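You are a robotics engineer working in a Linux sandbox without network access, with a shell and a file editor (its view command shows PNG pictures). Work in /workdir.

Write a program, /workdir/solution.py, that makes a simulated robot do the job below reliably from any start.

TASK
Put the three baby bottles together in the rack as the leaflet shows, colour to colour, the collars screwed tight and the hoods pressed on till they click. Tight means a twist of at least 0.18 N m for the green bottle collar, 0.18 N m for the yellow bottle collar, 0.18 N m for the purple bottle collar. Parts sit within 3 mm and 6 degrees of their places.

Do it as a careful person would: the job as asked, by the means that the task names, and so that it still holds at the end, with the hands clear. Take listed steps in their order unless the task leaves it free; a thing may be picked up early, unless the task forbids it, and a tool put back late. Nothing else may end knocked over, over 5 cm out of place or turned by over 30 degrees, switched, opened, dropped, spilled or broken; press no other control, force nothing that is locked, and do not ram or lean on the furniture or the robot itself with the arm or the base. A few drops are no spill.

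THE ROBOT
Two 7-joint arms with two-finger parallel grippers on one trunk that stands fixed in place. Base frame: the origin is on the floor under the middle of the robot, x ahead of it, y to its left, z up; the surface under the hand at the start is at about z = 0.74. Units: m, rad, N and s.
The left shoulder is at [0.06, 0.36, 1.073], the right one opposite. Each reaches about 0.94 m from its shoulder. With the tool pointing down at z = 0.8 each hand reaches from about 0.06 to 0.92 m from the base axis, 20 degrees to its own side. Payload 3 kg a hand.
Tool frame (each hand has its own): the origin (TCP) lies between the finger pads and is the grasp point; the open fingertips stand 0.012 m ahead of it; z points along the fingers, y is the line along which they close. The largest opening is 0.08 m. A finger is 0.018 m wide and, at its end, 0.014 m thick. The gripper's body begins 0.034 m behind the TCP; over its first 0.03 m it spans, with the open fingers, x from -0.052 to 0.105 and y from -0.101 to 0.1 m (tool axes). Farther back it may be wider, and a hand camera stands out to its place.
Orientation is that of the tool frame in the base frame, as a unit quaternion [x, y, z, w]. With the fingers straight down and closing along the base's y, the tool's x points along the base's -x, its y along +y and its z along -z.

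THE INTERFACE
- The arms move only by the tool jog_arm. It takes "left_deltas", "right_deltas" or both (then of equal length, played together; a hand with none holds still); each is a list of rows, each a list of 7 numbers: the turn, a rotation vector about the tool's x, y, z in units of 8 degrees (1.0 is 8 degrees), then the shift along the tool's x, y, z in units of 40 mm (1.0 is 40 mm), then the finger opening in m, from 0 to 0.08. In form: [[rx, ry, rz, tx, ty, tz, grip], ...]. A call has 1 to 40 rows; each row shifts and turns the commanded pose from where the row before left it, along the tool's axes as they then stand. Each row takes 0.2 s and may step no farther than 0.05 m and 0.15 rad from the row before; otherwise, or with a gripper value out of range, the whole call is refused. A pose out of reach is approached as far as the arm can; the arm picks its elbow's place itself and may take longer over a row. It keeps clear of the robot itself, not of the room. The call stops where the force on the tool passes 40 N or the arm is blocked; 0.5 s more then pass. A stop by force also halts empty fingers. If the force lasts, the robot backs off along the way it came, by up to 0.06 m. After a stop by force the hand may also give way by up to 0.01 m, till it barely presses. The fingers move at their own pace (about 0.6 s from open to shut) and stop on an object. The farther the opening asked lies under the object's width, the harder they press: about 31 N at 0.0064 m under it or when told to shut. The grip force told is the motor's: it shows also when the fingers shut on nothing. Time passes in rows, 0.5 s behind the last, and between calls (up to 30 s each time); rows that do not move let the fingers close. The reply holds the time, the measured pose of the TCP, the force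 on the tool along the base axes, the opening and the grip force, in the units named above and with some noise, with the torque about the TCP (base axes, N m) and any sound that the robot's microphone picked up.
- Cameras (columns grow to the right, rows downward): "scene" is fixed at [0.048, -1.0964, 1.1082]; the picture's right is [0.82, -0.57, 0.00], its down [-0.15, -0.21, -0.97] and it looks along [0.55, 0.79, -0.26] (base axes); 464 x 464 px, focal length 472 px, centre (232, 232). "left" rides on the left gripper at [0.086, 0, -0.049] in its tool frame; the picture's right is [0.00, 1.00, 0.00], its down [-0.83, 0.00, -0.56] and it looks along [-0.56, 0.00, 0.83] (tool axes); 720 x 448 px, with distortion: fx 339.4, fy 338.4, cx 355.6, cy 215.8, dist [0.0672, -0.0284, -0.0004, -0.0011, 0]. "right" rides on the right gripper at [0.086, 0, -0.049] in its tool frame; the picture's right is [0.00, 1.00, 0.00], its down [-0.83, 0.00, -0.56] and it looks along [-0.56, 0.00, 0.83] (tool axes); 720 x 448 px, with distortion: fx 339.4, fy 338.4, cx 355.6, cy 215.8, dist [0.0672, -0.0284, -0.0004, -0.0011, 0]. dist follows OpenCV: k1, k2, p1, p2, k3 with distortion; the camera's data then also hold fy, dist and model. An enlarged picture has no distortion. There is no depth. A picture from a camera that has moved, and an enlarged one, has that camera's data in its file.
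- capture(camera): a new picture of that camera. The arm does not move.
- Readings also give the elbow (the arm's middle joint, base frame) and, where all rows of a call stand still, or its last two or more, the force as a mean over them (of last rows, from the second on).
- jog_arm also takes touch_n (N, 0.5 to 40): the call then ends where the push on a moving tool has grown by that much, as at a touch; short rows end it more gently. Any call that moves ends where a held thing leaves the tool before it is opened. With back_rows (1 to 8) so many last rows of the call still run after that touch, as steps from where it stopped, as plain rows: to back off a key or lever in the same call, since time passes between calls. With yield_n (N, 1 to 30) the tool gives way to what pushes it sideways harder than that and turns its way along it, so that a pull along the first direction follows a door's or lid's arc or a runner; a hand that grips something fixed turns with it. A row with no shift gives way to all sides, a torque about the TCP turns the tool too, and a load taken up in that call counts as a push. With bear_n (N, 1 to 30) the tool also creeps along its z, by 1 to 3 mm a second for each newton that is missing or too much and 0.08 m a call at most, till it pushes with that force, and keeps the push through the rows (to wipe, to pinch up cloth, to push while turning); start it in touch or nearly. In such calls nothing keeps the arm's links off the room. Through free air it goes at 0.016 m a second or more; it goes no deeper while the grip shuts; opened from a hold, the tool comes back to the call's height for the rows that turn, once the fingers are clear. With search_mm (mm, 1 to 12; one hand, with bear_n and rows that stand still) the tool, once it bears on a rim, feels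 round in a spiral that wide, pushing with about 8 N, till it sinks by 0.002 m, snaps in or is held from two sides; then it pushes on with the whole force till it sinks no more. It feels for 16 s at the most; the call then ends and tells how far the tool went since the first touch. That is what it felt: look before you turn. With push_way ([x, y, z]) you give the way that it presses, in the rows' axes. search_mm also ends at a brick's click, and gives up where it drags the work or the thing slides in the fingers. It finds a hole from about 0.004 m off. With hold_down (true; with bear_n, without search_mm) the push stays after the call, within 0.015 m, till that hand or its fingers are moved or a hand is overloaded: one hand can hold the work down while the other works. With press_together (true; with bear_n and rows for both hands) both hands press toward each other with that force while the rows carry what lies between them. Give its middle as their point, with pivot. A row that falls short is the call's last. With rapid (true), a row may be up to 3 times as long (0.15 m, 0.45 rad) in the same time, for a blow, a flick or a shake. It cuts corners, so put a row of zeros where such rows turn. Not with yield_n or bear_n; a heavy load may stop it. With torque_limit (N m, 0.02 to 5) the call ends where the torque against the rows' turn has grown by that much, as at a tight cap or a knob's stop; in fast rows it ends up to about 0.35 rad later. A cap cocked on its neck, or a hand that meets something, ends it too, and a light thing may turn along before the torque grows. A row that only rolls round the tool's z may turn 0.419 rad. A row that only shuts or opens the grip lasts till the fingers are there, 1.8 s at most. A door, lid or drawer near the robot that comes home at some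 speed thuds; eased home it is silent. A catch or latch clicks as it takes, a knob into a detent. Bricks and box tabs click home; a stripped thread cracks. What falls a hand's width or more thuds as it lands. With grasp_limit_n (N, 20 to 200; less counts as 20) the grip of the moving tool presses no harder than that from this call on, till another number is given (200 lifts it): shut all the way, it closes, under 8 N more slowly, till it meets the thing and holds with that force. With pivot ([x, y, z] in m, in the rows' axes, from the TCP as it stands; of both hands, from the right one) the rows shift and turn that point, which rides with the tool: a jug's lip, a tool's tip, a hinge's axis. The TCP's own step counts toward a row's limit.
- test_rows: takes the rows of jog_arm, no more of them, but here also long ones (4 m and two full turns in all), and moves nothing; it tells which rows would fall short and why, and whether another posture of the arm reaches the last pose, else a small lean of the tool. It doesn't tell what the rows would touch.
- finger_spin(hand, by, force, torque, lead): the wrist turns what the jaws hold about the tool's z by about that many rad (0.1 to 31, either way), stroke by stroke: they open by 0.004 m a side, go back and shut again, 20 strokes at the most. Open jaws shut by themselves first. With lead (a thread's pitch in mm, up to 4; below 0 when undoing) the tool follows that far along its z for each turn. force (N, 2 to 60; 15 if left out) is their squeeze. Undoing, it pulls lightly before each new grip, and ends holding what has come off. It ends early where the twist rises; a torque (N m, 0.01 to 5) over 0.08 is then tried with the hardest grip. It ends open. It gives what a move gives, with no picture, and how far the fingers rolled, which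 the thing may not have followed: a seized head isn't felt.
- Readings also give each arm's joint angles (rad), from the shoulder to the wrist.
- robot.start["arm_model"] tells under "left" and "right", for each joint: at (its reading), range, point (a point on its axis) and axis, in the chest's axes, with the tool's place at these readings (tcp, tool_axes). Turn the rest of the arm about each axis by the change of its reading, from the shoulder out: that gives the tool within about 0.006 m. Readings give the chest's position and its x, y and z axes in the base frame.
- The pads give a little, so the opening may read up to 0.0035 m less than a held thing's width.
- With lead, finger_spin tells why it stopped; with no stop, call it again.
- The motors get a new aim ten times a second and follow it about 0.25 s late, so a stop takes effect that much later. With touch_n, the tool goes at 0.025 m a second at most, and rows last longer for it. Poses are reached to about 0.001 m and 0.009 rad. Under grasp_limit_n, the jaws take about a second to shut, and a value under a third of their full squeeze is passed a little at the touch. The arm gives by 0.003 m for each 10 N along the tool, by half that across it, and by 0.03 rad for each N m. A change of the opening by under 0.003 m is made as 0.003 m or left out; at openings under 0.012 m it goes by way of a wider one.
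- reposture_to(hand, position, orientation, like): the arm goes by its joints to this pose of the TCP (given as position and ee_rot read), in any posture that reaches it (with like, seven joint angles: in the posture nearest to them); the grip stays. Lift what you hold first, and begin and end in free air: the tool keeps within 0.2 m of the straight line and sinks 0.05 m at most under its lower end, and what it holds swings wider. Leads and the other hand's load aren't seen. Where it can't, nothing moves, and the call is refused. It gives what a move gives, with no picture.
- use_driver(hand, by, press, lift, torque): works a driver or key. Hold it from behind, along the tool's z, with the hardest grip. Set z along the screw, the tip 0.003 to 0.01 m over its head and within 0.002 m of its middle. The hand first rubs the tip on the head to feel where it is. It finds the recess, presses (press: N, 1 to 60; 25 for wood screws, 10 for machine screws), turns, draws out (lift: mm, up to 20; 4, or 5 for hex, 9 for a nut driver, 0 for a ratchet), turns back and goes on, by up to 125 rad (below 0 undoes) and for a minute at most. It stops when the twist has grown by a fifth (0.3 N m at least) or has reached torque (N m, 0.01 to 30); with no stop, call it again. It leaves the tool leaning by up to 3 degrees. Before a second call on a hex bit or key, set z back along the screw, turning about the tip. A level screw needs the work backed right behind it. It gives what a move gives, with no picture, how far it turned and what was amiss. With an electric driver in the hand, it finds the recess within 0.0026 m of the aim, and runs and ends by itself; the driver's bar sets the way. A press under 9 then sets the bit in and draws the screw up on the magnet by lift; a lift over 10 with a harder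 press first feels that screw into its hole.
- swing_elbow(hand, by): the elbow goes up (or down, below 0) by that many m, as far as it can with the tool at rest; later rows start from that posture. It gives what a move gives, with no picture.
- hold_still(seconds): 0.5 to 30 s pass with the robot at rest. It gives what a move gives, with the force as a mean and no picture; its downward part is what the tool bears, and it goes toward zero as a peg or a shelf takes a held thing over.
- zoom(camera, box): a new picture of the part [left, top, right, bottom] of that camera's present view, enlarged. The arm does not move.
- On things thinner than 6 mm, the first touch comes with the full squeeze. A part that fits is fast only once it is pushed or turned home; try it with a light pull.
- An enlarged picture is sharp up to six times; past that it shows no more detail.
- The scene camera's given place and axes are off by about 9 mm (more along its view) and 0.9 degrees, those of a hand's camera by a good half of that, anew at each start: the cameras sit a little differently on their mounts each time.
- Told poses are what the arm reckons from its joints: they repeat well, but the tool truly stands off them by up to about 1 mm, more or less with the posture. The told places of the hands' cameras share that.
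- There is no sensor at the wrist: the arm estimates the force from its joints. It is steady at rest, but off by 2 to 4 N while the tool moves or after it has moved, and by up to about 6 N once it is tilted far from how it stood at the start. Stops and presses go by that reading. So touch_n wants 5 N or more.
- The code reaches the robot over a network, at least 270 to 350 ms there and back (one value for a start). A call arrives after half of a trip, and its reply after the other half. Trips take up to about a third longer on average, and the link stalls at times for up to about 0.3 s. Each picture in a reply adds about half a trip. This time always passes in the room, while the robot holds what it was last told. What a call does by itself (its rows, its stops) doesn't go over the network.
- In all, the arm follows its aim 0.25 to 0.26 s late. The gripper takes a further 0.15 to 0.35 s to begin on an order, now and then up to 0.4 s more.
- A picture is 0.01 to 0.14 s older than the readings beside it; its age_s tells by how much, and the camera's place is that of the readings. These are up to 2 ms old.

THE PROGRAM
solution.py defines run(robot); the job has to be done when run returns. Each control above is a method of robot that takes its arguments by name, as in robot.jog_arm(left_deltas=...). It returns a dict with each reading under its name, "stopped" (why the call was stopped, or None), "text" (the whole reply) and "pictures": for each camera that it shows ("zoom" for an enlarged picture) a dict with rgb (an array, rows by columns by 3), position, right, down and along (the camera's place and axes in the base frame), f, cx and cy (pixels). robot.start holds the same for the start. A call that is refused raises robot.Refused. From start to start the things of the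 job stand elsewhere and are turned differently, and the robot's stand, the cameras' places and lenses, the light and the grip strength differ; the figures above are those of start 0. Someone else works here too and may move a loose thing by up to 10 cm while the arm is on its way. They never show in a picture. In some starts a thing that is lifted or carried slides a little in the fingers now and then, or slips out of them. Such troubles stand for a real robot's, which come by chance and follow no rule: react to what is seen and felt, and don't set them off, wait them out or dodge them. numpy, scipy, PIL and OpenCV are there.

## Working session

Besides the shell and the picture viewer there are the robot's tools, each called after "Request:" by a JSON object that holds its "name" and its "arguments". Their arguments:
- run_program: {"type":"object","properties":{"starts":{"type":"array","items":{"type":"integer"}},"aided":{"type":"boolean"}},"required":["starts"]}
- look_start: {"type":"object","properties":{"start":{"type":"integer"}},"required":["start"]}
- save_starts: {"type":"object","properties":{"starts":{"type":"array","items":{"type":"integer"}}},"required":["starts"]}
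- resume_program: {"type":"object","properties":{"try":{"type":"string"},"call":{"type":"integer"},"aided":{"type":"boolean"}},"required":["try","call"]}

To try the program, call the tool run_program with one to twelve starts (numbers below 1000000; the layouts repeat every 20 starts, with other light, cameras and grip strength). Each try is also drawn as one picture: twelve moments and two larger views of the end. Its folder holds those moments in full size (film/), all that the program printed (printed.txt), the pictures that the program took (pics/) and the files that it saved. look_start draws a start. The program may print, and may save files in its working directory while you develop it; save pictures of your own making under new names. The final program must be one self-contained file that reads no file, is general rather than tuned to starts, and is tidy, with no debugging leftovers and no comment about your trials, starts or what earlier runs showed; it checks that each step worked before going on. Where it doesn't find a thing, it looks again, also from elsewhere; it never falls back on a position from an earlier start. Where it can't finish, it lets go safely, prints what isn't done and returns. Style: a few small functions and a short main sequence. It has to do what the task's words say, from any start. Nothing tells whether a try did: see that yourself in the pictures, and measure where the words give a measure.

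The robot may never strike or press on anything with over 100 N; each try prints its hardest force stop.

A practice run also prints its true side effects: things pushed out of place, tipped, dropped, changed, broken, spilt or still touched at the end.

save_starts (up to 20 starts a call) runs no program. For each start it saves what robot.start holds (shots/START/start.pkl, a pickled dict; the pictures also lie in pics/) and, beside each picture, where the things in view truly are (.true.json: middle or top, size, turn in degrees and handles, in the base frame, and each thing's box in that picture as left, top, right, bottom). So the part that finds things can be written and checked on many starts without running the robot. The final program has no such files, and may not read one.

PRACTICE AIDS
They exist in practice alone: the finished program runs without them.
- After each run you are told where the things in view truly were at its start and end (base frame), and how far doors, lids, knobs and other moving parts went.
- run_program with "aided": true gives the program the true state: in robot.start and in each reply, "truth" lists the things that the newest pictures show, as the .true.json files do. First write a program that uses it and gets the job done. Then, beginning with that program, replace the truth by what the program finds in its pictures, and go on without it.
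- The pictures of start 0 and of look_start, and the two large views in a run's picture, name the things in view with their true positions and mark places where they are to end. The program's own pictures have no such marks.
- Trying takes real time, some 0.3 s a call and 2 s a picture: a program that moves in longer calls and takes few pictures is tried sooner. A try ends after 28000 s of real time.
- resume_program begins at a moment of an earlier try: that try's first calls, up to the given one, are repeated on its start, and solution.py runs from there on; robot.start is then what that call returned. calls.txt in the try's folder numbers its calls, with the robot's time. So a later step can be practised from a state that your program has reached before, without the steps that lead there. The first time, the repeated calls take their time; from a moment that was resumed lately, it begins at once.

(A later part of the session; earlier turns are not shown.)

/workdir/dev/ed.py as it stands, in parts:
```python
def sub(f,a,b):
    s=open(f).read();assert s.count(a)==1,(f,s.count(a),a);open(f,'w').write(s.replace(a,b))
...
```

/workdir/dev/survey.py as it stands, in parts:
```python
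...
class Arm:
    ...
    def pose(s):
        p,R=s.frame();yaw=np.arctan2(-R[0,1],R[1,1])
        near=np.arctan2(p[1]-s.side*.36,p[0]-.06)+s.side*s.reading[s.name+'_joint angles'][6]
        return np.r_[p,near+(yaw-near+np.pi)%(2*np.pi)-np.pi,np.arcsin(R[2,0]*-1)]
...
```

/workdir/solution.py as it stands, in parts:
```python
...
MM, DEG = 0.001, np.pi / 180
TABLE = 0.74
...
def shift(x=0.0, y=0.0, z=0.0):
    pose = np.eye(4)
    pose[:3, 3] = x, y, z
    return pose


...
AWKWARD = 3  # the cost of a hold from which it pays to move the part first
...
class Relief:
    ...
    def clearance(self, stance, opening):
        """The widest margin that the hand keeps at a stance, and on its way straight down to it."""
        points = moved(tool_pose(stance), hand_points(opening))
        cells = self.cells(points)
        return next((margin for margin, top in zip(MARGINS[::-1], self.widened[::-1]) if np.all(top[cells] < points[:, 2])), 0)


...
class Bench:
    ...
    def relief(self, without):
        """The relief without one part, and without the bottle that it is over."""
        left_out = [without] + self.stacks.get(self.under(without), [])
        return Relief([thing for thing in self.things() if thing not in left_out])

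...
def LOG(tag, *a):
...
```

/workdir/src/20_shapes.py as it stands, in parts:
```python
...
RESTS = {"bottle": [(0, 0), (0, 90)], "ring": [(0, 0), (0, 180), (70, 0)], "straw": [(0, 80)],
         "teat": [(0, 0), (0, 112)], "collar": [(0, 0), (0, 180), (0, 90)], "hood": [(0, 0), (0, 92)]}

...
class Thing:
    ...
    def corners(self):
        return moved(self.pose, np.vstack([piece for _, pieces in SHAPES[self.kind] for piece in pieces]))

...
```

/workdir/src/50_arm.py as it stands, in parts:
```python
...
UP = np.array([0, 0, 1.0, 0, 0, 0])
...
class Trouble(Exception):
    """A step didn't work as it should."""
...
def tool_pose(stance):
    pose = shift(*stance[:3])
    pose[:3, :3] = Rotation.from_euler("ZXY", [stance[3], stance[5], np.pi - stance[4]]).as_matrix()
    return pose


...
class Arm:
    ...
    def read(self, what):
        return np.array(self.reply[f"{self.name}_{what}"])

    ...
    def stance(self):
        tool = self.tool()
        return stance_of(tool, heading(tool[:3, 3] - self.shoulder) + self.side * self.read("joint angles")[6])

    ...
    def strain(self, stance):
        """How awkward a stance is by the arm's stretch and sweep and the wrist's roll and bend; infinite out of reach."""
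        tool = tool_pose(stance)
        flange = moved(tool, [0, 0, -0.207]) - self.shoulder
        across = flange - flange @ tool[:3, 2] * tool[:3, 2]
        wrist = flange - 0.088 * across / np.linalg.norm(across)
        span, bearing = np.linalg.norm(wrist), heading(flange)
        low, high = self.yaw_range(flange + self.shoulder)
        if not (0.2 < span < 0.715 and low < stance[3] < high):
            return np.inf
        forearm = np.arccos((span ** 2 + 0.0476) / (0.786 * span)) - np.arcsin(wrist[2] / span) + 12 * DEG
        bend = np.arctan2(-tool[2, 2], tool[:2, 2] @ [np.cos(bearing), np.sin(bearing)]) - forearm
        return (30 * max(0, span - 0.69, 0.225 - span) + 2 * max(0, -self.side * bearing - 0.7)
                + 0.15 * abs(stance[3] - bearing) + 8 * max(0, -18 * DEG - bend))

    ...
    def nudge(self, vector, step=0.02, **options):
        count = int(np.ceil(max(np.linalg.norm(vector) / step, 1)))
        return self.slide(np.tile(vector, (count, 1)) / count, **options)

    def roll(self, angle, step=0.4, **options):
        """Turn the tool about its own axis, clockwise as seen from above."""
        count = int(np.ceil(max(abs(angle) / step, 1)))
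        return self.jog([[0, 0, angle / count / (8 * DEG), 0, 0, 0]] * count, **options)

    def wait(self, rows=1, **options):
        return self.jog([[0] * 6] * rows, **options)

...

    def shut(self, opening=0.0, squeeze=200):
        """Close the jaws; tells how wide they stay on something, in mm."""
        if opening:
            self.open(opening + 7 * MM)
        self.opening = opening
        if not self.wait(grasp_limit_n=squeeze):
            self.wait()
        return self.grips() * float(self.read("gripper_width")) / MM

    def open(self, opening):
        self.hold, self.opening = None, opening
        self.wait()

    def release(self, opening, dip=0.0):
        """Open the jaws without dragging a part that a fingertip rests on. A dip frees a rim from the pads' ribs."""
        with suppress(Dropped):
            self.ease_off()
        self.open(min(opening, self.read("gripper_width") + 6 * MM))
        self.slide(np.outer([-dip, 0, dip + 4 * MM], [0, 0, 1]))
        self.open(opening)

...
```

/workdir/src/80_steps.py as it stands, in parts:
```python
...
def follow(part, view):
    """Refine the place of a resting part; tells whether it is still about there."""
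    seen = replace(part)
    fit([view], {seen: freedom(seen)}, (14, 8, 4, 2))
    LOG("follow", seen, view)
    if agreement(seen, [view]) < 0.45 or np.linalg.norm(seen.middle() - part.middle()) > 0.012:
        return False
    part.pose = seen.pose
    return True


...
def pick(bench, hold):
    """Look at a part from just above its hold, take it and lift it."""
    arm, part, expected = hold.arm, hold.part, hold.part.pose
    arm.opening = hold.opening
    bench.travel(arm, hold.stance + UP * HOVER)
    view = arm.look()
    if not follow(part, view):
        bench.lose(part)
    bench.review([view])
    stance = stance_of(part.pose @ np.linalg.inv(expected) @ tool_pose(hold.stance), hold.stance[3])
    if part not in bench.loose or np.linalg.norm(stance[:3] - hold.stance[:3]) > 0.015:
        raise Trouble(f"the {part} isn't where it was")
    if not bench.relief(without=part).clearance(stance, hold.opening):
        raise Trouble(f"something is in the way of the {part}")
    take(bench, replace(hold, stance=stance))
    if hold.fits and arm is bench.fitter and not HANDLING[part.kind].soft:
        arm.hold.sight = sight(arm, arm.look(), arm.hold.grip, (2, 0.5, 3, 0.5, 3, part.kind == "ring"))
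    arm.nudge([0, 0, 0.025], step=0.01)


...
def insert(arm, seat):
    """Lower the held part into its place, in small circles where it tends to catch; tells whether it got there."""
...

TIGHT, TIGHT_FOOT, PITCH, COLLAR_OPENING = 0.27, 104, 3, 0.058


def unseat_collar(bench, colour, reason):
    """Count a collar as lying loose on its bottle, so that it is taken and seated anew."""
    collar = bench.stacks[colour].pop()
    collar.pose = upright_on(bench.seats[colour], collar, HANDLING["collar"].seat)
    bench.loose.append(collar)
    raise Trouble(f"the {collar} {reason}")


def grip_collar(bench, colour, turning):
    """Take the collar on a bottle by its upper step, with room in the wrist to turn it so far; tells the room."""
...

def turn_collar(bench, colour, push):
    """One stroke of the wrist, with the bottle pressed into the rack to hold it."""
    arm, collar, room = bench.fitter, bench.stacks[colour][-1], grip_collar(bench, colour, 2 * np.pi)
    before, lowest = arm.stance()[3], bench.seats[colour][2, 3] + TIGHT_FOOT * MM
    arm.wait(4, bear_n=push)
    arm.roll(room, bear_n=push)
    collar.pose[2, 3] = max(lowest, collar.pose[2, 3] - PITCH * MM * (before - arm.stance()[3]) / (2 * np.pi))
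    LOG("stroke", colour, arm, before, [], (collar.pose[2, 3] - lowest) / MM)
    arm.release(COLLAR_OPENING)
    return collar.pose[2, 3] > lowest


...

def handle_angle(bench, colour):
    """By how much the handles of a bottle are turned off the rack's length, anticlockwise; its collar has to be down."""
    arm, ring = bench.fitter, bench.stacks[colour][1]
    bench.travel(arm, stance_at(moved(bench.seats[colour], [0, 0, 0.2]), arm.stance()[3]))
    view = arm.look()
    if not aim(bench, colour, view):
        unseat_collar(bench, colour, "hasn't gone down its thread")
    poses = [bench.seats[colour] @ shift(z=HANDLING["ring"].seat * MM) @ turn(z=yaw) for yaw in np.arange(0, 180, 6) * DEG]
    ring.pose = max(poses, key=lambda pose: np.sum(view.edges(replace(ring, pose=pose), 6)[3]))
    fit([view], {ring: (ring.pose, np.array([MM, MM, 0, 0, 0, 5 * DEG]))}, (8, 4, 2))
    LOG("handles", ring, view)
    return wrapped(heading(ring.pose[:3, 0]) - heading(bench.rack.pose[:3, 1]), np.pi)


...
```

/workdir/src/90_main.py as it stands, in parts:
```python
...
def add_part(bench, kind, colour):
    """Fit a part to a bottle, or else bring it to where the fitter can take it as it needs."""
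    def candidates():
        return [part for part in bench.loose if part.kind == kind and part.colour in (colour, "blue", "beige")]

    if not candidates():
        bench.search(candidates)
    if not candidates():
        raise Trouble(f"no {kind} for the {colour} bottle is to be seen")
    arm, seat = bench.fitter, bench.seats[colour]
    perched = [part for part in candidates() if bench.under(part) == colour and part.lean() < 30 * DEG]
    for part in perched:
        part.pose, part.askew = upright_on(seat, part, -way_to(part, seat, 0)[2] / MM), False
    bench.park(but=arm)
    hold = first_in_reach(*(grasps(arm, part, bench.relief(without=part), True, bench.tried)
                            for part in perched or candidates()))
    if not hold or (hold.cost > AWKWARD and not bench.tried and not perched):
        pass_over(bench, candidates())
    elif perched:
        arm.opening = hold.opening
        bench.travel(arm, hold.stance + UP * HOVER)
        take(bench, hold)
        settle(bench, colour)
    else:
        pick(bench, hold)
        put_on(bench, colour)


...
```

```bash
cd /workdir; for s in 103 105 106 109; do echo == $s; grep -B3 -A1 "left the tool" runs/035_start$s/log.txt | grep -v "^--" | cut -c1-250 | head -24; done
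```

```text
== 103
== 105
[283 512s] inspect blue straw off [-0.8 -0.8 -0. ] sup 0.42 seen 0.82 pic 283 err [-1.7 -0.5 -0. ] tilt 0.0/0
[286 520s] follow blue straw [ 566.2 -403.5  751.9] sup 1.00 seen 0.99 pic 286 err [ 0.2  0.5 -0.1] tilt 79.0/80
[290 526s] picked blue straw  right [ 519.3 -378.   762.4] [153.5 -28.7   7.1] slant 50 open 48 cost 2.7 w 10.9
[294 532s]   STOP stopped in row 14 (right hand): the held thing left the tool [] {} [0.5611, -0.2646, 0.8879] [0.8, -0.7, -2.3] 0.0
[294 532s] PRINT Trouble: the blue straw left the fingers
[379 704s] depth [-0.5 -0.9  1.2] F [ 0.2 -2.2  3.1]
[384 710s] inspect blue straw off [-1.9  0.8  0. ] sup 0.39 seen 0.96 pic 384 err [-1.8 -0.2  0. ] tilt 0.0/0
[387 715s] follow beige teat [ 504.7 -181.9  759. ] sup 0.98 seen 0.99 pic 387 err [-0.3  0.1  0. ] tilt 0.0/0
[392 723s]   STOP stopped in row 1 (right hand): the held thing left the tool [] {'grasp_limit_n': 200} [0.5046, -0.1815, 0.756] [-0.9, -0.6, -0.7] 0.0218
[393 725s] picked beige teat  right [ 504.6 -181.5  755.9] [52.5  0.2 -0.1] slant 0 open 52 cost 0.4 w 22.3
[394 726s]   STOP stopped in row 1 (right hand): the held thing left the tool [] {} [0.5047, -0.1812, 0.7581] [0.5, -0.7, -1.5] 0.0223
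[397 729s] aim blue straw off [0.  0.1 0. ] sup 0.94 seen 0.74 pic 397 err [0.2 0.4 0. ] tilt 0.0/0 | load err [0.4 0.2 1.4] tilt 0.3/0
[401 742s] depth [-0.1 -1.   0.6] F [ 0.1 -0.8  6.2]
[407 749s] inspect beige teat off [-0.4  0.6 -0. ] sup 0.99 seen 0.99 pic 407 err [-0.2  0.  -0. ] tilt 0.0/0
[410 752s] follow beige teat [541.2  19.7 759. ] sup 0.99 seen 0.99 pic 410 err [0.2 0.7 0. ] tilt 0.0/0
[415 760s]   STOP stopped in row 1 (right hand): the held thing left the tool [] {'grasp_limit_n': 200} [0.5415, 0.0203, 0.7558] [-0.3, -1.3, 1.3] 0.0213
[416 761s] picked beige teat  right [541.5  20.2 755.8] [ 7.7 -0.3 -0.3] slant 0 open 52 cost 0.4 w 21.3
[424 778s] depth [-0.7  0.4  0.5] F [-0.8 -2.4  4.2]
[430 785s] inspect beige teat off [-0.1 -0.4  0. ] sup 0.93 seen 0.99 pic 430 err [ 0.2  0.3 -0. ] tilt 0.0/0
[433 789s] follow beige teat [ 512.6 -118.   759. ] sup 0.97 seen 0.99 pic 433 err [-0.4  1.   0. ] tilt 0.0/0
[438 797s]   STOP stopped in row 1 (right hand): the held thing left the tool [] {'grasp_limit_n': 200} [0.513, -0.1176, 0.7561] [-2.3, -0.5, -1.5] 0.0196
[439 798s] picked beige teat  right [ 513.  -117.5  756.1] [30.1 -0.2 -0.2] slant 0 open 52 cost 0.5 w 19.6
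[737 1320s] inspect green hood off [1.  0.6 0. ] sup 0.58 seen 0.99 pic 737 err [-0.6  0.3 -0. ] tilt 0.0/0
[741 1326s] follow yellow hood [ 457.1 -524.4  764. ] sup 0.88 seen 0.99 pic 741 err [-0.9  0.6  0. ] tilt 0.0/0
== 106
[340 611s] follow blue straw [ 599.3 -639.8  751.5] sup 0.98 seen 0.99 pic 340 err [ 0.3  0.2 -0.5] tilt 79.5/80
[343 620s] follow blue straw [ 599.2 -640.3  751.2] sup 0.99 seen 0.99 pic 343 err [ 0.2 -0.3 -0.8] tilt 79.6/80
[347 626s] picked blue straw  right [ 572.5 -686.7  761.1] [-120.3  -39.6   -0.2] slant 40 open 48 cost 1.1 w 10.8
[349 628s]   STOP stopped in row 3 (right hand): the held thing left the tool [] {} [0.5724, -0.6872, 0.786] [-2.1, -0.5, -3.2] 0.0
[349 628s] PRINT Trouble: the blue straw left the fingers
== 109
[323 557s] follow blue straw [ 579.1 -600.1  751.8] sup 0.99 seen 0.99 pic 323 err [ 1.1  0.9 -0.2] tilt 78.8/80
[326 560s] follow blue straw [ 578.9 -599.9  751.6] sup 0.93 seen 0.99 pic 326 err [ 0.9  1.1 -0.4] tilt 80.3/80
[330 567s] picked blue straw  right [ 607.1 -646.1  760.8] [-58.8 -40.6   0.1] slant 40 open 48 cost 0.9 w 10.8
[332 569s]   STOP stopped in row 3 (right hand): the held thing left the tool [] {} [0.607, -0.6461, 0.7853] [-1.9, -0.1, 0.6] 0.0
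[332 569s] PRINT Trouble: the blue straw left the fingers
[356 612s] depth [-0.1 -0.1  0.4] F [-0.7  0.4  7.6]
[362 619s] inspect blue straw off [ 0.7 -0.1 -0. ] sup 0.40 seen 0.86 pic 362 err [ 0.8  1.2 -0. ] tilt 0.0/0
[365 623s] follow beige teat [623.1 -62.2 759. ] sup 0.95 seen 0.99 pic 365 err [1.1 1.8 0. ] tilt 0.0/0
[370 632s]   STOP stopped in row 1 (right hand): the held thing left the tool [] {'grasp_limit_n': 200} [0.6235, -0.0626, 0.7559] [-1.2, 0.3, 1.9] 0.0192
[371 633s] picked beige teat  right [623.5 -62.6 755.9] [29.9  0.   0.1] slant 0 open 52 cost 0.3 w 22.5
[372 634s] PRINT Trouble: the beige teat left the fingers
[383 655s] follow beige teat [ 498.5 -515.8  759. ] sup 0.98 seen 0.99 pic 383 err [1.5 1.2 0. ] tilt 0.0/0
[388 663s]   STOP stopped in row 1 (right hand): the held thing left the tool [] {'grasp_limit_n': 200} [0.4986, -0.5163, 0.7562] [-0.7, 0.4, 2.2] 0.0195
[389 664s] picked beige teat  right [ 498.6 -516.3  756.3] [37.8 -0.1 -0.1] slant 0 open 52 cost 0.5 w 19.5
[397 683s] depth [-0.2 -0.6  0.2] F [-1.6 -0.7  9. ]
[403 689s] inspect beige teat off [-0.3  0.1  0. ] sup 0.76 seen 0.99 pic 403 err [0.6 0.7 0. ] tilt 0.0/0
[406 693s] follow beige teat [623.3 -62.  759. ] sup 0.96 seen 0.99 pic 406 err [1.3 1.  0. ] tilt 0.0/0
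[411 701s]   STOP stopped in row 1 (right hand): the held thing left the tool [] {'grasp_limit_n': 200} [0.6236, -0.0623, 0.7561] [-1.1, -0.3, 1.7] 0.0213
[412 702s] picked beige teat  right [623.6 -62.3 756.1] [29.7 -0.1 -0.2] slant 0 open 52 cost 0.3 w 21.3
[420 719s] depth [-0.1  0.4  1.4] F [-1.5 -0.8  6.4]
[427 726s] inspect beige teat off [-0.6 -0.5  0. ] sup 0.84 seen 0.99 pic 427 err [ 1.1  1.1 -0. ] tilt 0.0/0
[430 731s] follow beige teat [ 494.6 -198.6  759. ] sup 0.93 seen 0.99 pic 430 err [0.6 1.4 0. ] tilt 0.0/0
[435 740s]   STOP stopped in row 1 (right hand): the held thing left the tool [] {'grasp_limit_n': 200} [0.4953, -0.1993, 0.7556] [-0.9, 0.5, 1.0] 0.0192
[436 741s] picked beige teat  right [ 495.3 -199.2  755.6] [89.9  0.  -0. ] slant 0 open 52 cost 0.7 w 19.2
```

```bash
cd /workdir; for d in runs/02[6-9]_start* runs/030_start* runs/035_start*; do echo -n "$d: "; grep -h "PRINT.*left the fingers" $d/log.txt | sed 's/.*Trouble: the //; s/ left the fingers//' | tr '\n' ','; echo; done
```

```text
runs/026_start41: 
runs/026_start44: 
runs/026_start46: 
runs/026_start47: yellow bottle,yellow ring,
runs/026_start49: 
runs/026_start51: blue straw,
runs/026_start52: purple bottle,blue straw,
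runs/026_start53: 
runs/026_start56: 
runs/026_start57: 
runs/026_start58: blue straw,
runs/026_start59: beige teat,
runs/027_start41: 
runs/028_start41: 
runs/029_start64: 
runs/029_start68: 
runs/029_start71: 
runs/029_start77: blue straw,blue straw,
runs/030_start62: 
runs/030_start68: blue straw,
runs/030_start70: blue straw,
runs/030_start74: 
runs/030_start75: 
runs/030_start79: 
runs/030_start84: 
runs/030_start97: green bottle,blue straw,
runs/035_start100: 
runs/035_start101: 
runs/035_start103: blue straw,
runs/035_start105: blue straw,yellow hood,
runs/035_start106: blue straw,
runs/035_start107: 
runs/035_start109: blue straw,beige teat,
runs/035_start112: 
```

```bash
cd /workdir; cat dev/ed.py; cat > /tmp/e.py <<'E'
import sys; sys.path.insert(0, 'dev')
from ed import sub
import re
sub('src/50_arm.py', '''    def shut(self''', '''    def bear_down(self, push):
        """Sink or rise until the tool pushes down with about a force."""
        for _ in range(4):
            lack = push - self.read("ft_force")[2]
            if abs(lack) > 2.5:
                self.nudge([0, 0, -np.clip(lack / 3000, -3 * MM, 3 * MM)])

    def shut(self''')
sub('src/50_arm.py', '0.2 < span < 0.715', '0.213 < span < 0.715')
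sub('src/50_arm.py', '0.225 - span', '0.235 - span')
sub('src/20_shapes.py', '"hood": [(0, 0), (0, 92)]', '"hood": [(0, 0), (0, 180), (0, 92)]')
s = open('src/80_steps.py').read()
a, b = s.index('TIGHT, TIGHT_FOOT'), s.index('def unseat_collar')
s = s[:a] + '''ENOUGH_TWIST = 0.3  # N m, well over what is asked
TIGHT_FOOT, COLLAR_OPENING = 104 * MM, 0.058


''' + s[b:]
a, b = s.index('def turn_collar'), s.index('def handle_angle')
s = s[:a] + '''def thread_left(bench, colour):
    return bench.stacks[colour][-1].pose[2, 3] - bench.seats[colour][2, 3] - TIGHT_FOOT


def end_stroke(bench, colour):
    """Tell the collar's height by the fingertips that bear on its skirt, and let go."""
    collar = bench.stacks[colour][-1]
    sunk = collar.pose[2, 3] + 25 * MM - bench.fitter.read("position")[2]
    collar.pose[2, 3] -= np.clip(sunk, 0, thread_left(bench, colour))
    bench.fitter.release(COLLAR_OPENING)


def run_down(bench, colour):
    """One stroke of the wrist, with the bottle pressed into the rack to hold it."""
    arm, room = bench.fitter, grip_collar(bench, colour, 2 * np.pi)
    for _ in range(4):
        arm.bear_down(18)
        arm.roll(room / 4)
    LOG("stroke", colour, arm, arm.stance()[3] + room, [], thread_left(bench, colour) / MM)
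    end_stroke(bench, colour)


def final_twist(bench, colour, side):
    """Turn a collar on in small steps, pressing the bottle ever harder down and to one side of its hole.

    Tells whether the collar has borne enough twist."""
    arm, room, twists = bench.fitter, grip_collar(bench, colour, 2 * np.pi), []
    arm.wait(3)
    idle, aside, enough = arm.read("moment")[2], side * bench.rack.pose[:3, 1] * 0.5 * MM, False
    before = arm.stance()[3]
    for count in range(int(room / (32 * DEG))):
        arm.bear_down(min(22 + 2 * count, 29))
        arm.nudge(aside)
        for _ in range(4):
            arm.roll(8 * DEG)
            twists.append(arm.read("moment")[2] - idle)
        LOG("twist", "idle %.2f" % idle, np.round(np.array(twists[-4:]) * 100), arm.read("position") * 1000, arm.read("ft_force"))
        if enough := count and np.mean(twists[-8:]) > ENOUGH_TWIST:
            break
    arm.nudge(-aside * len(twists) / 4)
    LOG("stroke", colour, arm, before, twists[-8:], thread_left(bench, colour) / MM)
    end_stroke(bench, colour)
    return enough


def screw_tight(bench, colour):
    """Turn a collar down its thread and tight."""
    for _ in range(5):
        if thread_left(bench, colour) > MM:
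            run_down(bench, colour)
    side = (-1) ** len(bench.tight)
    tight = final_twist(bench, colour, side) or final_twist(bench, colour, -side)
    if thread_left(bench, colour) > 2 * MM:
        unseat_collar(bench, colour, "doesn't go down its thread")
    if not tight:
        raise Trouble(f"the {colour} collar doesn't get tight")


''' + s[b:]
open('src/80_steps.py', 'w').write(s)
sub('src/80_steps.py', '''    part.pose = seen.pose
    return True
''', '''    part.pose = shift(z=max(0, TABLE - seen.corners()[:, 2].min())) @ seen.pose if part.askew else seen.pose
    return True
''')
sub('src/80_steps.py', '''    if not bench.relief(without=part).clearance(stance, hold.opening):
''', '''    if not bench.relief(without=part).clearance(stance + UP * 1.5 * MM, hold.opening):
        bench.tried.append(tool_pose(stance))
''')
sub('src/90_main.py', '''    if not hold or (hold.cost > AWKWARD and not bench.tried and not perched):
''', '''    if not hold or (not perched and (len(bench.tried) % 4 == 3 or (hold.cost > AWKWARD and not bench.tried))):
''')
E
python /tmp/e.py; ./mk.sh; python -c "import ast;ast.parse(open('solution.py').read())"
```

```text
def sub(f,a,b):
    s=open(f).read();assert s.count(a)==1,(f,s.count(a),a);open(f,'w').write(s.replace(a,b))
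def cut(f,a,b,new):
    "replace from marker a up to marker b (None = end)"
    s=open(f).read();i=s.index(a);j=s.index(b,i+1) if b else len(s);open(f,'w').write(s[:i]+new+s[j:])
1655 solution.py
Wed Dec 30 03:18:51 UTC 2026
```

Request:
{"name": "run_program", "arguments": {"starts": [100,101,103,105,113,116,118,122], "aided": true}}

```text
start 100: the program ran to its end; ended at 1317 s after 848 calls; force stops 1, the hardest at 40 N; side effects: none; picture: runs/038_start100/film.png
truly, at the start (base frame, m): green banded baby bottle middle [0.663, 0.317, 0.799], turned 114.0 degrees; green handle ring middle [0.586, 0.069, 0.765], turned 171.0 degrees; vent straw middle [0.346, -0.535, 0.752], turned -177.0 degrees; bottle teat middle [0.445, -0.115, 0.759], turned 170.0 degrees; yellow banded baby bottle middle [0.787, 0.221, 0.799], turned 149.0 degrees; yellow handle ring middle [0.404, 0.239, 0.765], turned 3.0 degrees; vent straw middle [0.734, -0.488, 0.752], turned 50.0 degrees; bottle teat middle [0.359, -0.359, 0.759], turned -69.0 degrees; purple banded baby bottle middle [0.45, 0.024, 0.799], turned -173.0 degrees; purple handle ring middle [0.41, 0.13, 0.765], turned -25.0 degrees; vent straw middle [0.437, -0.444, 0.752], turned 165.0 degrees; bottle teat middle [0.48, -0.278, 0.759], turned 55.0 degrees; green bottle collar middle [0.358, -0.093, 0.75], turned 122.0 degrees; green bottle hood middle [0.635, -0.678, 0.764], turned 49.0 degrees; yellow bottle collar middle [0.606, 0.181, 0.75], turned 172.0 degrees; yellow bottle hood middle [0.464, -0.561, 0.764], turned 70.0 degrees
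truly, at the end (base frame, m): green banded baby bottle middle [0.591, -0.075, 0.807], turned -45.0 degrees; green handle ring middle [0.591, -0.075, 0.827], turned 90.0 degrees; vent straw middle [0.591, -0.325, 0.83], turned -52.0 degrees; bottle teat middle [0.593, -0.2, 0.887], turned -42.0 degrees; yellow banded baby bottle middle [0.593, -0.199, 0.807], turned 5.0 degrees; yellow handle ring middle [0.593, -0.2, 0.827], turned -89.0 degrees; vent straw middle [0.593, -0.2, 0.83], turned -102.0 degrees; purple banded baby bottle middle [0.591, -0.324, 0.807], turned -27.0 degrees; purple handle ring middle [0.591, -0.324, 0.827], turned -89.0 degrees; vent straw middle [0.591, -0.075, 0.83], turned -171.0 degrees; bottle teat middle [0.591, -0.075, 0.887], turned -140.0 degrees; green bottle collar middle [0.591, -0.075, 0.862], turned 81.0 degrees; green bottle hood middle [0.591, -0.075, 0.888], turned 75.0 degrees; yellow bottle collar middle [0.593, -0.199, 0.862], turned -161.0 degrees; yellow bottle hood middle [0.593, -0.199, 0.888], turned 104.0 degrees; purple bottle collar middle [0.591, -0.324, 0.862], turned -72.0 degrees
Trouble: the right arm fell short

start 101: the program ran to its end; ended at 1377 s after 837 calls; force stops 0; side effects: none; picture: runs/038_start101/film.png
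truly, at the start (base frame, m): green banded baby bottle middle [0.547, 0.135, 0.799], turned -55.0 degrees; green handle ring middle [0.461, -0.048, 0.765], turned 105.0 degrees; vent straw middle [0.373, -0.646, 0.752], turned -159.0 degrees; bottle teat middle [0.368, 0.073, 0.759], turned 45.0 degrees; yellow banded baby bottle middle [0.718, 0.256, 0.799], turned 34.0 degrees; yellow handle ring middle [0.425, 0.152, 0.765], turned 171.0 degrees; vent straw middle [0.416, -0.373, 0.752], turned 58.0 degrees; bottle teat middle [0.531, -0.428, 0.759], turned 163.0 degrees; purple banded baby bottle middle [0.752, 0.063, 0.799], turned 119.0 degrees; purple handle ring middle [0.56, 0.263, 0.765], turned -168.0 degrees; vent straw middle [0.52, -0.535, 0.752], turned -170.0 degrees; bottle teat middle [0.414, -0.31, 0.759], turned 18.0 degrees; green bottle collar middle [0.381, -0.5, 0.75], turned 37.0 degrees; green bottle hood middle [0.384, -0.234, 0.764], turned -43.0 degrees; yellow bottle collar middle [0.363, -0.15, 0.75], turned -131.0 degrees; yellow bottle hood middle [0.583, -0.68, 0.764], turned 146.0 degrees
truly, at the end (base frame, m): green banded baby bottle middle [0.59, -0.075, 0.807], turned 77.0 degrees; green handle ring middle [0.591, -0.075, 0.827], turned -90.0 degrees; vent straw middle [0.59, -0.2, 0.83], turned -68.0 degrees; yellow banded baby bottle middle [0.59, -0.2, 0.807], turned -120.0 degrees; yellow handle ring middle [0.59, -0.2, 0.827], turned 90.0 degrees; vent straw middle [0.59, -0.075, 0.83], turned -105.0 degrees; purple banded baby bottle middle [0.59, -0.325, 0.807], turned -30.0 degrees; purple handle ring middle [0.59, -0.324, 0.827], turned 90.0 degrees; vent straw middle [0.59, -0.325, 0.83], turned -52.0 degrees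; green bottle collar middle [0.59, -0.075, 0.862], turned 111.0 degrees; green bottle hood middle [0.59, -0.075, 0.888], turned -15.0 degrees; yellow bottle collar middle [0.59, -0.2, 0.862], turned 174.0 degrees; yellow bottle hood middle [0.59, -0.2, 0.888], turned 175.0 degrees; purple bottle collar middle [0.59, -0.325, 0.862], turned -66.0 degrees; purple bottle hood middle [0.59, -0.325, 0.888], turned 27.0 degrees; drying stand middle [0.615, -0.51, 0.76], turned -90.0 degrees

start 103: the program ran to its end; ended at 1460 s after 869 calls; force stops 2, the hardest at 41 N; side effects: none; picture: runs/038_start103/film.png
truly, at the start (base frame, m): green banded baby bottle middle [0.596, 0.122, 0.799], turned 49.0 degrees; green handle ring middle [0.471, 0.035, 0.765], turned 4.0 degrees; vent straw middle [0.486, -0.455, 0.752], turned 81.0 degrees; bottle teat middle [0.444, -0.358, 0.759], turned -74.0 degrees; yellow banded baby bottle middle [0.592, 0.265, 0.799], turned 21.0 degrees; yellow handle ring middle [0.415, 0.207, 0.765], turned 0.0 degrees; vent straw middle [0.408, -0.465, 0.752], turned -178.0 degrees; bottle teat middle [0.355, -0.013, 0.759], turned 129.0 degrees; purple banded baby bottle middle [0.489, 0.301, 0.799], turned -42.0 degrees; purple handle ring middle [0.374, 0.136, 0.765], turned 1.0 degrees; vent straw middle [0.552, -0.649, 0.752], turned 50.0 degrees; bottle teat middle [0.38, -0.208, 0.759], turned 5.0 degrees; green bottle collar middle [0.487, -0.229, 0.75], turned -139.0 degrees; green bottle hood middle [0.721, -0.552, 0.764], turned -13.0 degrees; yellow bottle collar middle [0.484, -0.05, 0.75], turned -130.0 degrees; yellow bottle hood middle [0.694, -0.469, 0.764], turned 77.0 degrees
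truly, at the end (base frame, m): green banded baby bottle middle [0.593, -0.074, 0.807], turned 59.0 degrees; green handle ring middle [0.593, -0.073, 0.827], turned 90.0 degrees; vent straw middle [0.59, -0.199, 0.83], turned 149.0 degrees; yellow banded baby bottle middle [0.591, -0.199, 0.807], turned 57.0 degrees; yellow handle ring middle [0.59, -0.198, 0.827], turned -89.0 degrees; vent straw middle [0.592, -0.325, 0.83], turned 130.0 degrees; bottle teat middle [0.592, -0.325, 0.887], turned -103.0 degrees; purple banded baby bottle middle [0.592, -0.324, 0.807], turned 79.0 degrees; purple handle ring middle [0.592, -0.325, 0.827], turned -89.0 degrees; vent straw middle [0.593, -0.075, 0.83], turned 93.0 degrees; green bottle collar middle [0.593, -0.074, 0.862], turned 59.0 degrees; green bottle hood middle [0.593, -0.074, 0.888], turned 15.0 degrees; yellow bottle collar middle [0.591, -0.199, 0.862], turned 63.0 degrees; yellow bottle hood middle [0.591, -0.199, 0.888], turned 62.0 degrees; purple bottle collar middle [0.592, -0.324, 0.862], turned 168.0 degrees; purple bottle hood middle [0.592, -0.324, 0.888], turned 125.0 degrees
Trouble: the purple ring left the fingers
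Trouble: the right arm fell short
Trouble: the beige teat isn't where it was

start 105: the program ran to its end; ended at 1415 s after 876 calls; force stops 0; side effects: none; picture: runs/038_start105/film.png
truly, at the start (base frame, m): green banded baby bottle middle [0.667, 0.236, 0.799], turned -157.0 degrees; green handle ring middle [0.516, 0.133, 0.765], turned -171.0 degrees; vent straw middle [0.818, -0.385, 0.752], turned -102.0 degrees; bottle teat middle [0.541, 0.019, 0.759], turned 72.0 degrees; yellow banded baby bottle middle [0.845, 0.292, 0.799], turned -19.0 degrees; yellow handle ring middle [0.559, 0.361, 0.765], turned -11.0 degrees; vent straw middle [0.522, -0.274, 0.752], turned 111.0 degrees; bottle teat middle [0.513, -0.119, 0.759], turned 180.0 degrees; purple banded baby bottle middle [0.688, 0.331, 0.799], turned 84.0 degrees; purple handle ring middle [0.43, 0.242, 0.765], turned -105.0 degrees; vent straw middle [0.566, -0.404, 0.752], turned -140.0 degrees; bottle teat middle [0.505, -0.182, 0.759], turned 88.0 degrees; green bottle collar middle [0.419, -0.199, 0.75], turned -169.0 degrees; green bottle hood middle [0.441, -0.308, 0.764], turned -86.0 degrees; yellow bottle collar middle [0.393, 0.034, 0.75], turned -169.0 degrees; yellow bottle hood middle [0.458, -0.525, 0.764], turned -86.0 degrees
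truly, at the end (base frame, m): green banded baby bottle middle [0.643, 0.075, 0.807], turned 7.0 degrees; green handle ring middle [0.643, 0.075, 0.827], turned 91.0 degrees; vent straw middle [0.642, -0.174, 0.83], turned -106.0 degrees; bottle teat middle [0.644, -0.049, 0.887], turned -113.0 degrees; yellow banded baby bottle middle [0.643, -0.048, 0.807], turned 137.0 degrees; yellow handle ring middle [0.643, -0.048, 0.827], turned -89.0 degrees; vent straw middle [0.643, 0.076, 0.83], turned -97.0 degrees; purple banded baby bottle middle [0.642, -0.174, 0.807], turned -105.0 degrees; purple handle ring middle [0.641, -0.174, 0.827], turned 92.0 degrees; vent straw middle [0.644, -0.049, 0.83], turned -163.0 degrees; green bottle collar middle [0.643, 0.075, 0.862], turned 148.0 degrees; green bottle hood middle [0.643, 0.075, 0.888], turned -136.0 degrees; yellow bottle collar middle [0.643, -0.048, 0.862], turned -171.0 degrees; yellow bottle hood middle [0.643, -0.048, 0.888], turned -55.0 degrees; purple bottle collar middle [0.642, -0.174, 0.862], turned -58.0 degrees; purple bottle hood middle [0.642, -0.174, 0.888], turned 133.0 degrees

start 113: the program ran to its end; ended at 1469 s after 877 calls; force stops 1, the hardest at 40 N; side effects: none; picture: runs/038_start113/film.png
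truly, at the start (base frame, m): green banded baby bottle middle [0.673, 0.321, 0.799], turned 126.0 degrees; green handle ring middle [0.496, 0.146, 0.765], turned 120.0 degrees; vent straw middle [0.434, -0.449, 0.752], turned -149.0 degrees; bottle teat middle [0.402, -0.107, 0.759], turned 138.0 degrees; yellow banded baby bottle middle [0.769, 0.171, 0.799], turned -69.0 degrees; yellow handle ring middle [0.532, 0.412, 0.765], turned -160.0 degrees; vent straw middle [0.771, -0.463, 0.752], turned 120.0 degrees; bottle teat middle [0.357, 0.004, 0.759], turned 52.0 degrees; purple banded baby bottle middle [0.781, 0.34, 0.799], turned 126.0 degrees; purple handle ring middle [0.468, 0.285, 0.765], turned 30.0 degrees; vent straw middle [0.524, -0.54, 0.752], turned 92.0 degrees; bottle teat middle [0.516, -0.294, 0.759], turned 66.0 degrees; green bottle collar middle [0.491, -0.142, 0.75], turned 65.0 degrees; green bottle hood middle [0.443, -0.225, 0.764], turned 37.0 degrees; yellow bottle collar middle [0.441, 0.015, 0.75], turned -22.0 degrees; yellow bottle hood middle [0.53, -0.419, 0.764], turned -91.0 degrees
truly, at the end (base frame, m): green banded baby bottle middle [0.642, 0.076, 0.807], turned -42.0 degrees; green handle ring middle [0.642, 0.076, 0.827], turned -91.0 degrees; vent straw middle [0.642, -0.173, 0.83], turned -111.0 degrees; yellow banded baby bottle middle [0.642, -0.048, 0.807], turned 122.0 degrees; yellow handle ring middle [0.643, -0.049, 0.827], turned 90.0 degrees; vent straw middle [0.643, -0.049, 0.83], turned -79.0 degrees; bottle teat middle [0.642, -0.173, 0.887], turned 175.0 degrees; purple banded baby bottle middle [0.643, -0.174, 0.807], turned -45.0 degrees; purple handle ring middle [0.643, -0.174, 0.827], turned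 -90.0 degrees; bottle teat middle [0.641, 0.077, 0.887], turned -65.0 degrees; green bottle collar middle [0.642, 0.076, 0.862], turned 107.0 degrees; green bottle hood middle [0.642, 0.076, 0.888], turned 19.0 degrees; yellow bottle collar middle [0.642, -0.048, 0.862], turned -1.0 degrees; yellow bottle hood middle [0.642, -0.048, 0.888], turned -61.0 degrees; purple bottle collar middle [0.643, -0.174, 0.862], turned 121.0 degrees; purple bottle hood middle [0.643, -0.174, 0.888], turned -180.0 degrees

start 116: the program ran to its end; ended at 1248 s after 766 calls; force stops 0; side effects: none; picture: runs/038_start116/film.png
truly, at the start (base frame, m): green banded baby bottle middle [0.473, 0.351, 0.799], turned -61.0 degrees; green handle ring middle [0.372, -0.034, 0.765], turned 90.0 degrees; vent straw middle [0.781, -0.61, 0.752], turned -66.0 degrees; bottle teat middle [0.526, 0.178, 0.759], turned -18.0 degrees; yellow banded baby bottle middle [0.485, -0.264, 0.799], turned -107.0 degrees; yellow handle ring middle [0.398, 0.237, 0.765], turned 143.0 degrees; vent straw middle [0.37, -0.381, 0.752], turned 160.0 degrees; bottle teat middle [0.503, -0.553, 0.759], turned -161.0 degrees; purple banded baby bottle middle [0.592, 0.032, 0.799], turned -103.0 degrees; purple handle ring middle [0.415, 0.114, 0.765], turned -179.0 degrees; vent straw middle [0.478, -0.447, 0.752], turned -38.0 degrees; bottle teat middle [0.379, -0.148, 0.759], turned 108.0 degrees; green bottle collar middle [0.478, -0.359, 0.75], turned 154.0 degrees; green bottle hood middle [0.347, -0.471, 0.764], turned 176.0 degrees; yellow bottle collar middle [0.46, -0.146, 0.75], turned -125.0 degrees; yellow bottle hood middle [0.531, -0.641, 0.764], turned -38.0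 degrees
truly, at the end (base frame, m): green banded baby bottle middle [0.591, -0.075, 0.807], turned 128.0 degrees; green handle ring middle [0.592, -0.074, 0.827], turned -90.0 degrees; vent straw middle [0.593, -0.199, 0.83], turned 51.0 degrees; bottle teat middle [0.593, -0.199, 0.887], turned 110.0 degrees; yellow banded baby bottle middle [0.593, -0.199, 0.807], turned 98.0 degrees; yellow handle ring middle [0.592, -0.199, 0.827], turned -90.0 degrees; vent straw middle [0.591, -0.074, 0.83], turned -103.0 degrees; bottle teat middle [0.591, -0.325, 0.887], turned 41.0 degrees; purple banded baby bottle middle [0.591, -0.324, 0.807], turned 107.0 degrees; purple handle ring middle [0.591, -0.325, 0.827], turned 90.0 degrees; vent straw middle [0.591, -0.324, 0.83], turned -41.0 degrees; bottle teat middle [0.591, -0.074, 0.887], turned -106.0 degrees; green bottle collar middle [0.591, -0.075, 0.862], turned -146.0 degrees; green bottle hood middle [0.591, -0.075, 0.888], turned -154.0 degrees; yellow bottle collar middle [0.593, -0.199, 0.862], turned -111.0 degrees; yellow bottle hood middle [0.593, -0.199, 0.888], turned -9.0 degrees
Trouble: the beige teat left the fingers

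start 118: the program ran to its end; ended at 1485 s after 919 calls; force stops 1, the hardest at 40 N; side effects: none; picture: runs/038_start118/film.png
truly, at the start (base frame, m): green banded baby bottle middle [0.489, 0.188, 0.799], turned 155.0 degrees; green handle ring middle [0.371, 0.247, 0.765], turned -6.0 degrees; vent straw middle [0.673, -0.581, 0.752], turned -117.0 degrees; bottle teat middle [0.329, -0.183, 0.759], turned -23.0 degrees; yellow banded baby bottle middle [0.415, 0.071, 0.799], turned 12.0 degrees; yellow handle ring middle [0.362, -0.059, 0.765], turned -139.0 degrees; vent straw middle [0.483, -0.554, 0.752], turned -159.0 degrees; bottle teat middle [0.557, 0.073, 0.759], turned -92.0 degrees; purple banded baby bottle middle [0.643, 0.262, 0.799], turned -33.0 degrees; purple handle ring middle [0.294, 0.107, 0.765], turned 100.0 degrees; vent straw middle [0.497, -0.713, 0.752], turned -91.0 degrees; bottle teat middle [0.494, 0.043, 0.759], turned -179.0 degrees; green bottle collar middle [0.345, -0.541, 0.75], turned 37.0 degrees; green bottle hood middle [0.34, -0.632, 0.764], turned 77.0 degrees; yellow bottle collar middle [0.316, -0.406, 0.75], turned -44.0 degrees; yellow bottle hood middle [0.407, -0.386, 0.764], turned 169.0 degrees
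truly, at the end (base frame, m): green banded baby bottle middle [0.542, -0.073, 0.807], turned -74.0 degrees; green handle ring middle [0.542, -0.073, 0.827], turned -90.0 degrees; vent straw middle [0.543, -0.198, 0.83], turned 61.0 degrees; yellow banded baby bottle middle [0.543, -0.198, 0.807], turned -20.0 degrees; yellow handle ring middle [0.544, -0.198, 0.827], turned -89.0 degrees; vent straw middle [0.541, -0.323, 0.83], turned -17.0 degrees; bottle teat middle [0.542, -0.072, 0.887], turned 47.0 degrees; purple banded baby bottle middle [0.542, -0.323, 0.807], turned 113.0 degrees; purple handle ring middle [0.542, -0.324, 0.827], turned -89.0 degrees; vent straw middle [0.542, -0.072, 0.83], turned 44.0 degrees; bottle teat middle [0.541, -0.323, 0.887], turned -69.0 degrees; green bottle collar middle [0.542, -0.073, 0.862], turned 175.0 degrees; green bottle hood middle [0.542, -0.073, 0.888], turned 105.0 degrees; yellow bottle collar middle [0.543, -0.198, 0.862], turned -170.0 degrees; yellow bottle hood middle [0.543, -0.198, 0.888], turned 116.0 degrees; purple bottle collar middle [0.542, -0.323, 0.862], turned 80.0 degrees
Trouble: the jaws didn't get hold of the beige teat
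Trouble: the yellow collar isn't where it was

start 122: the program ran to its end; ended at 1384 s after 873 calls; force stops 0; side effects: none; picture: runs/038_start122/film.png
truly, at the start (base frame, m): green banded baby bottle middle [0.698, 0.218, 0.799], turned 15.0 degrees; green handle ring middle [0.619, 0.139, 0.765], turned 2.0 degrees; vent straw middle [0.585, -0.271, 0.752], turned 180.0 degrees; bottle teat middle [0.521, -0.26, 0.759], turned -152.0 degrees; yellow banded baby bottle middle [0.435, 0.209, 0.799], turned 171.0 degrees; yellow handle ring middle [0.79, 0.321, 0.765], turned 101.0 degrees; vent straw middle [0.624, -0.392, 0.752], turned 174.0 degrees; bottle teat middle [0.441, -0.365, 0.759], turned -49.0 degrees; purple banded baby bottle middle [0.697, 0.307, 0.799], turned 17.0 degrees; purple handle ring middle [0.55, 0.219, 0.765], turned 8.0 degrees; vent straw middle [0.823, -0.413, 0.752], turned 153.0 degrees; bottle teat middle [0.536, -0.357, 0.759], turned -127.0 degrees; green bottle collar middle [0.593, -0.033, 0.75], turned 9.0 degrees; green bottle hood middle [0.634, -0.494, 0.764], turned 108.0 degrees; yellow bottle collar middle [0.586, 0.043, 0.75], turned -16.0 degrees; yellow bottle hood middle [0.631, -0.576, 0.764], turned -79.0 degrees
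truly, at the end (base frame, m): green banded baby bottle middle [0.693, 0.027, 0.807], turned 97.0 degrees; green handle ring middle [0.693, 0.028, 0.827], turned -90.0 degrees; vent straw middle [0.694, 0.027, 0.83], turned -112.0 degrees; yellow banded baby bottle middle [0.693, -0.099, 0.807], turned -63.0 degrees; yellow handle ring middle [0.693, -0.099, 0.827], turned 91.0 degrees; vent straw middle [0.693, -0.222, 0.83], turned -127.0 degrees; purple banded baby bottle middle [0.693, -0.223, 0.807], turned 179.0 degrees; purple handle ring middle [0.693, -0.223, 0.827], turned -89.0 degrees; vent straw middle [0.693, -0.099, 0.83], turned -74.0 degrees; green bottle collar middle [0.693, 0.027, 0.862], turned 26.0 degrees; green bottle hood middle [0.693, 0.027, 0.888], turned 146.0 degrees; yellow bottle collar middle [0.693, -0.099, 0.862], turned 19.0 degrees; yellow bottle hood middle [0.693, -0.099, 0.888], turned -47.0 degrees; purple bottle collar middle [0.693, -0.223, 0.862], turned -41.0 degrees; purple bottle hood middle [0.693, -0.223, 0.888], turned 118.0 degrees
```

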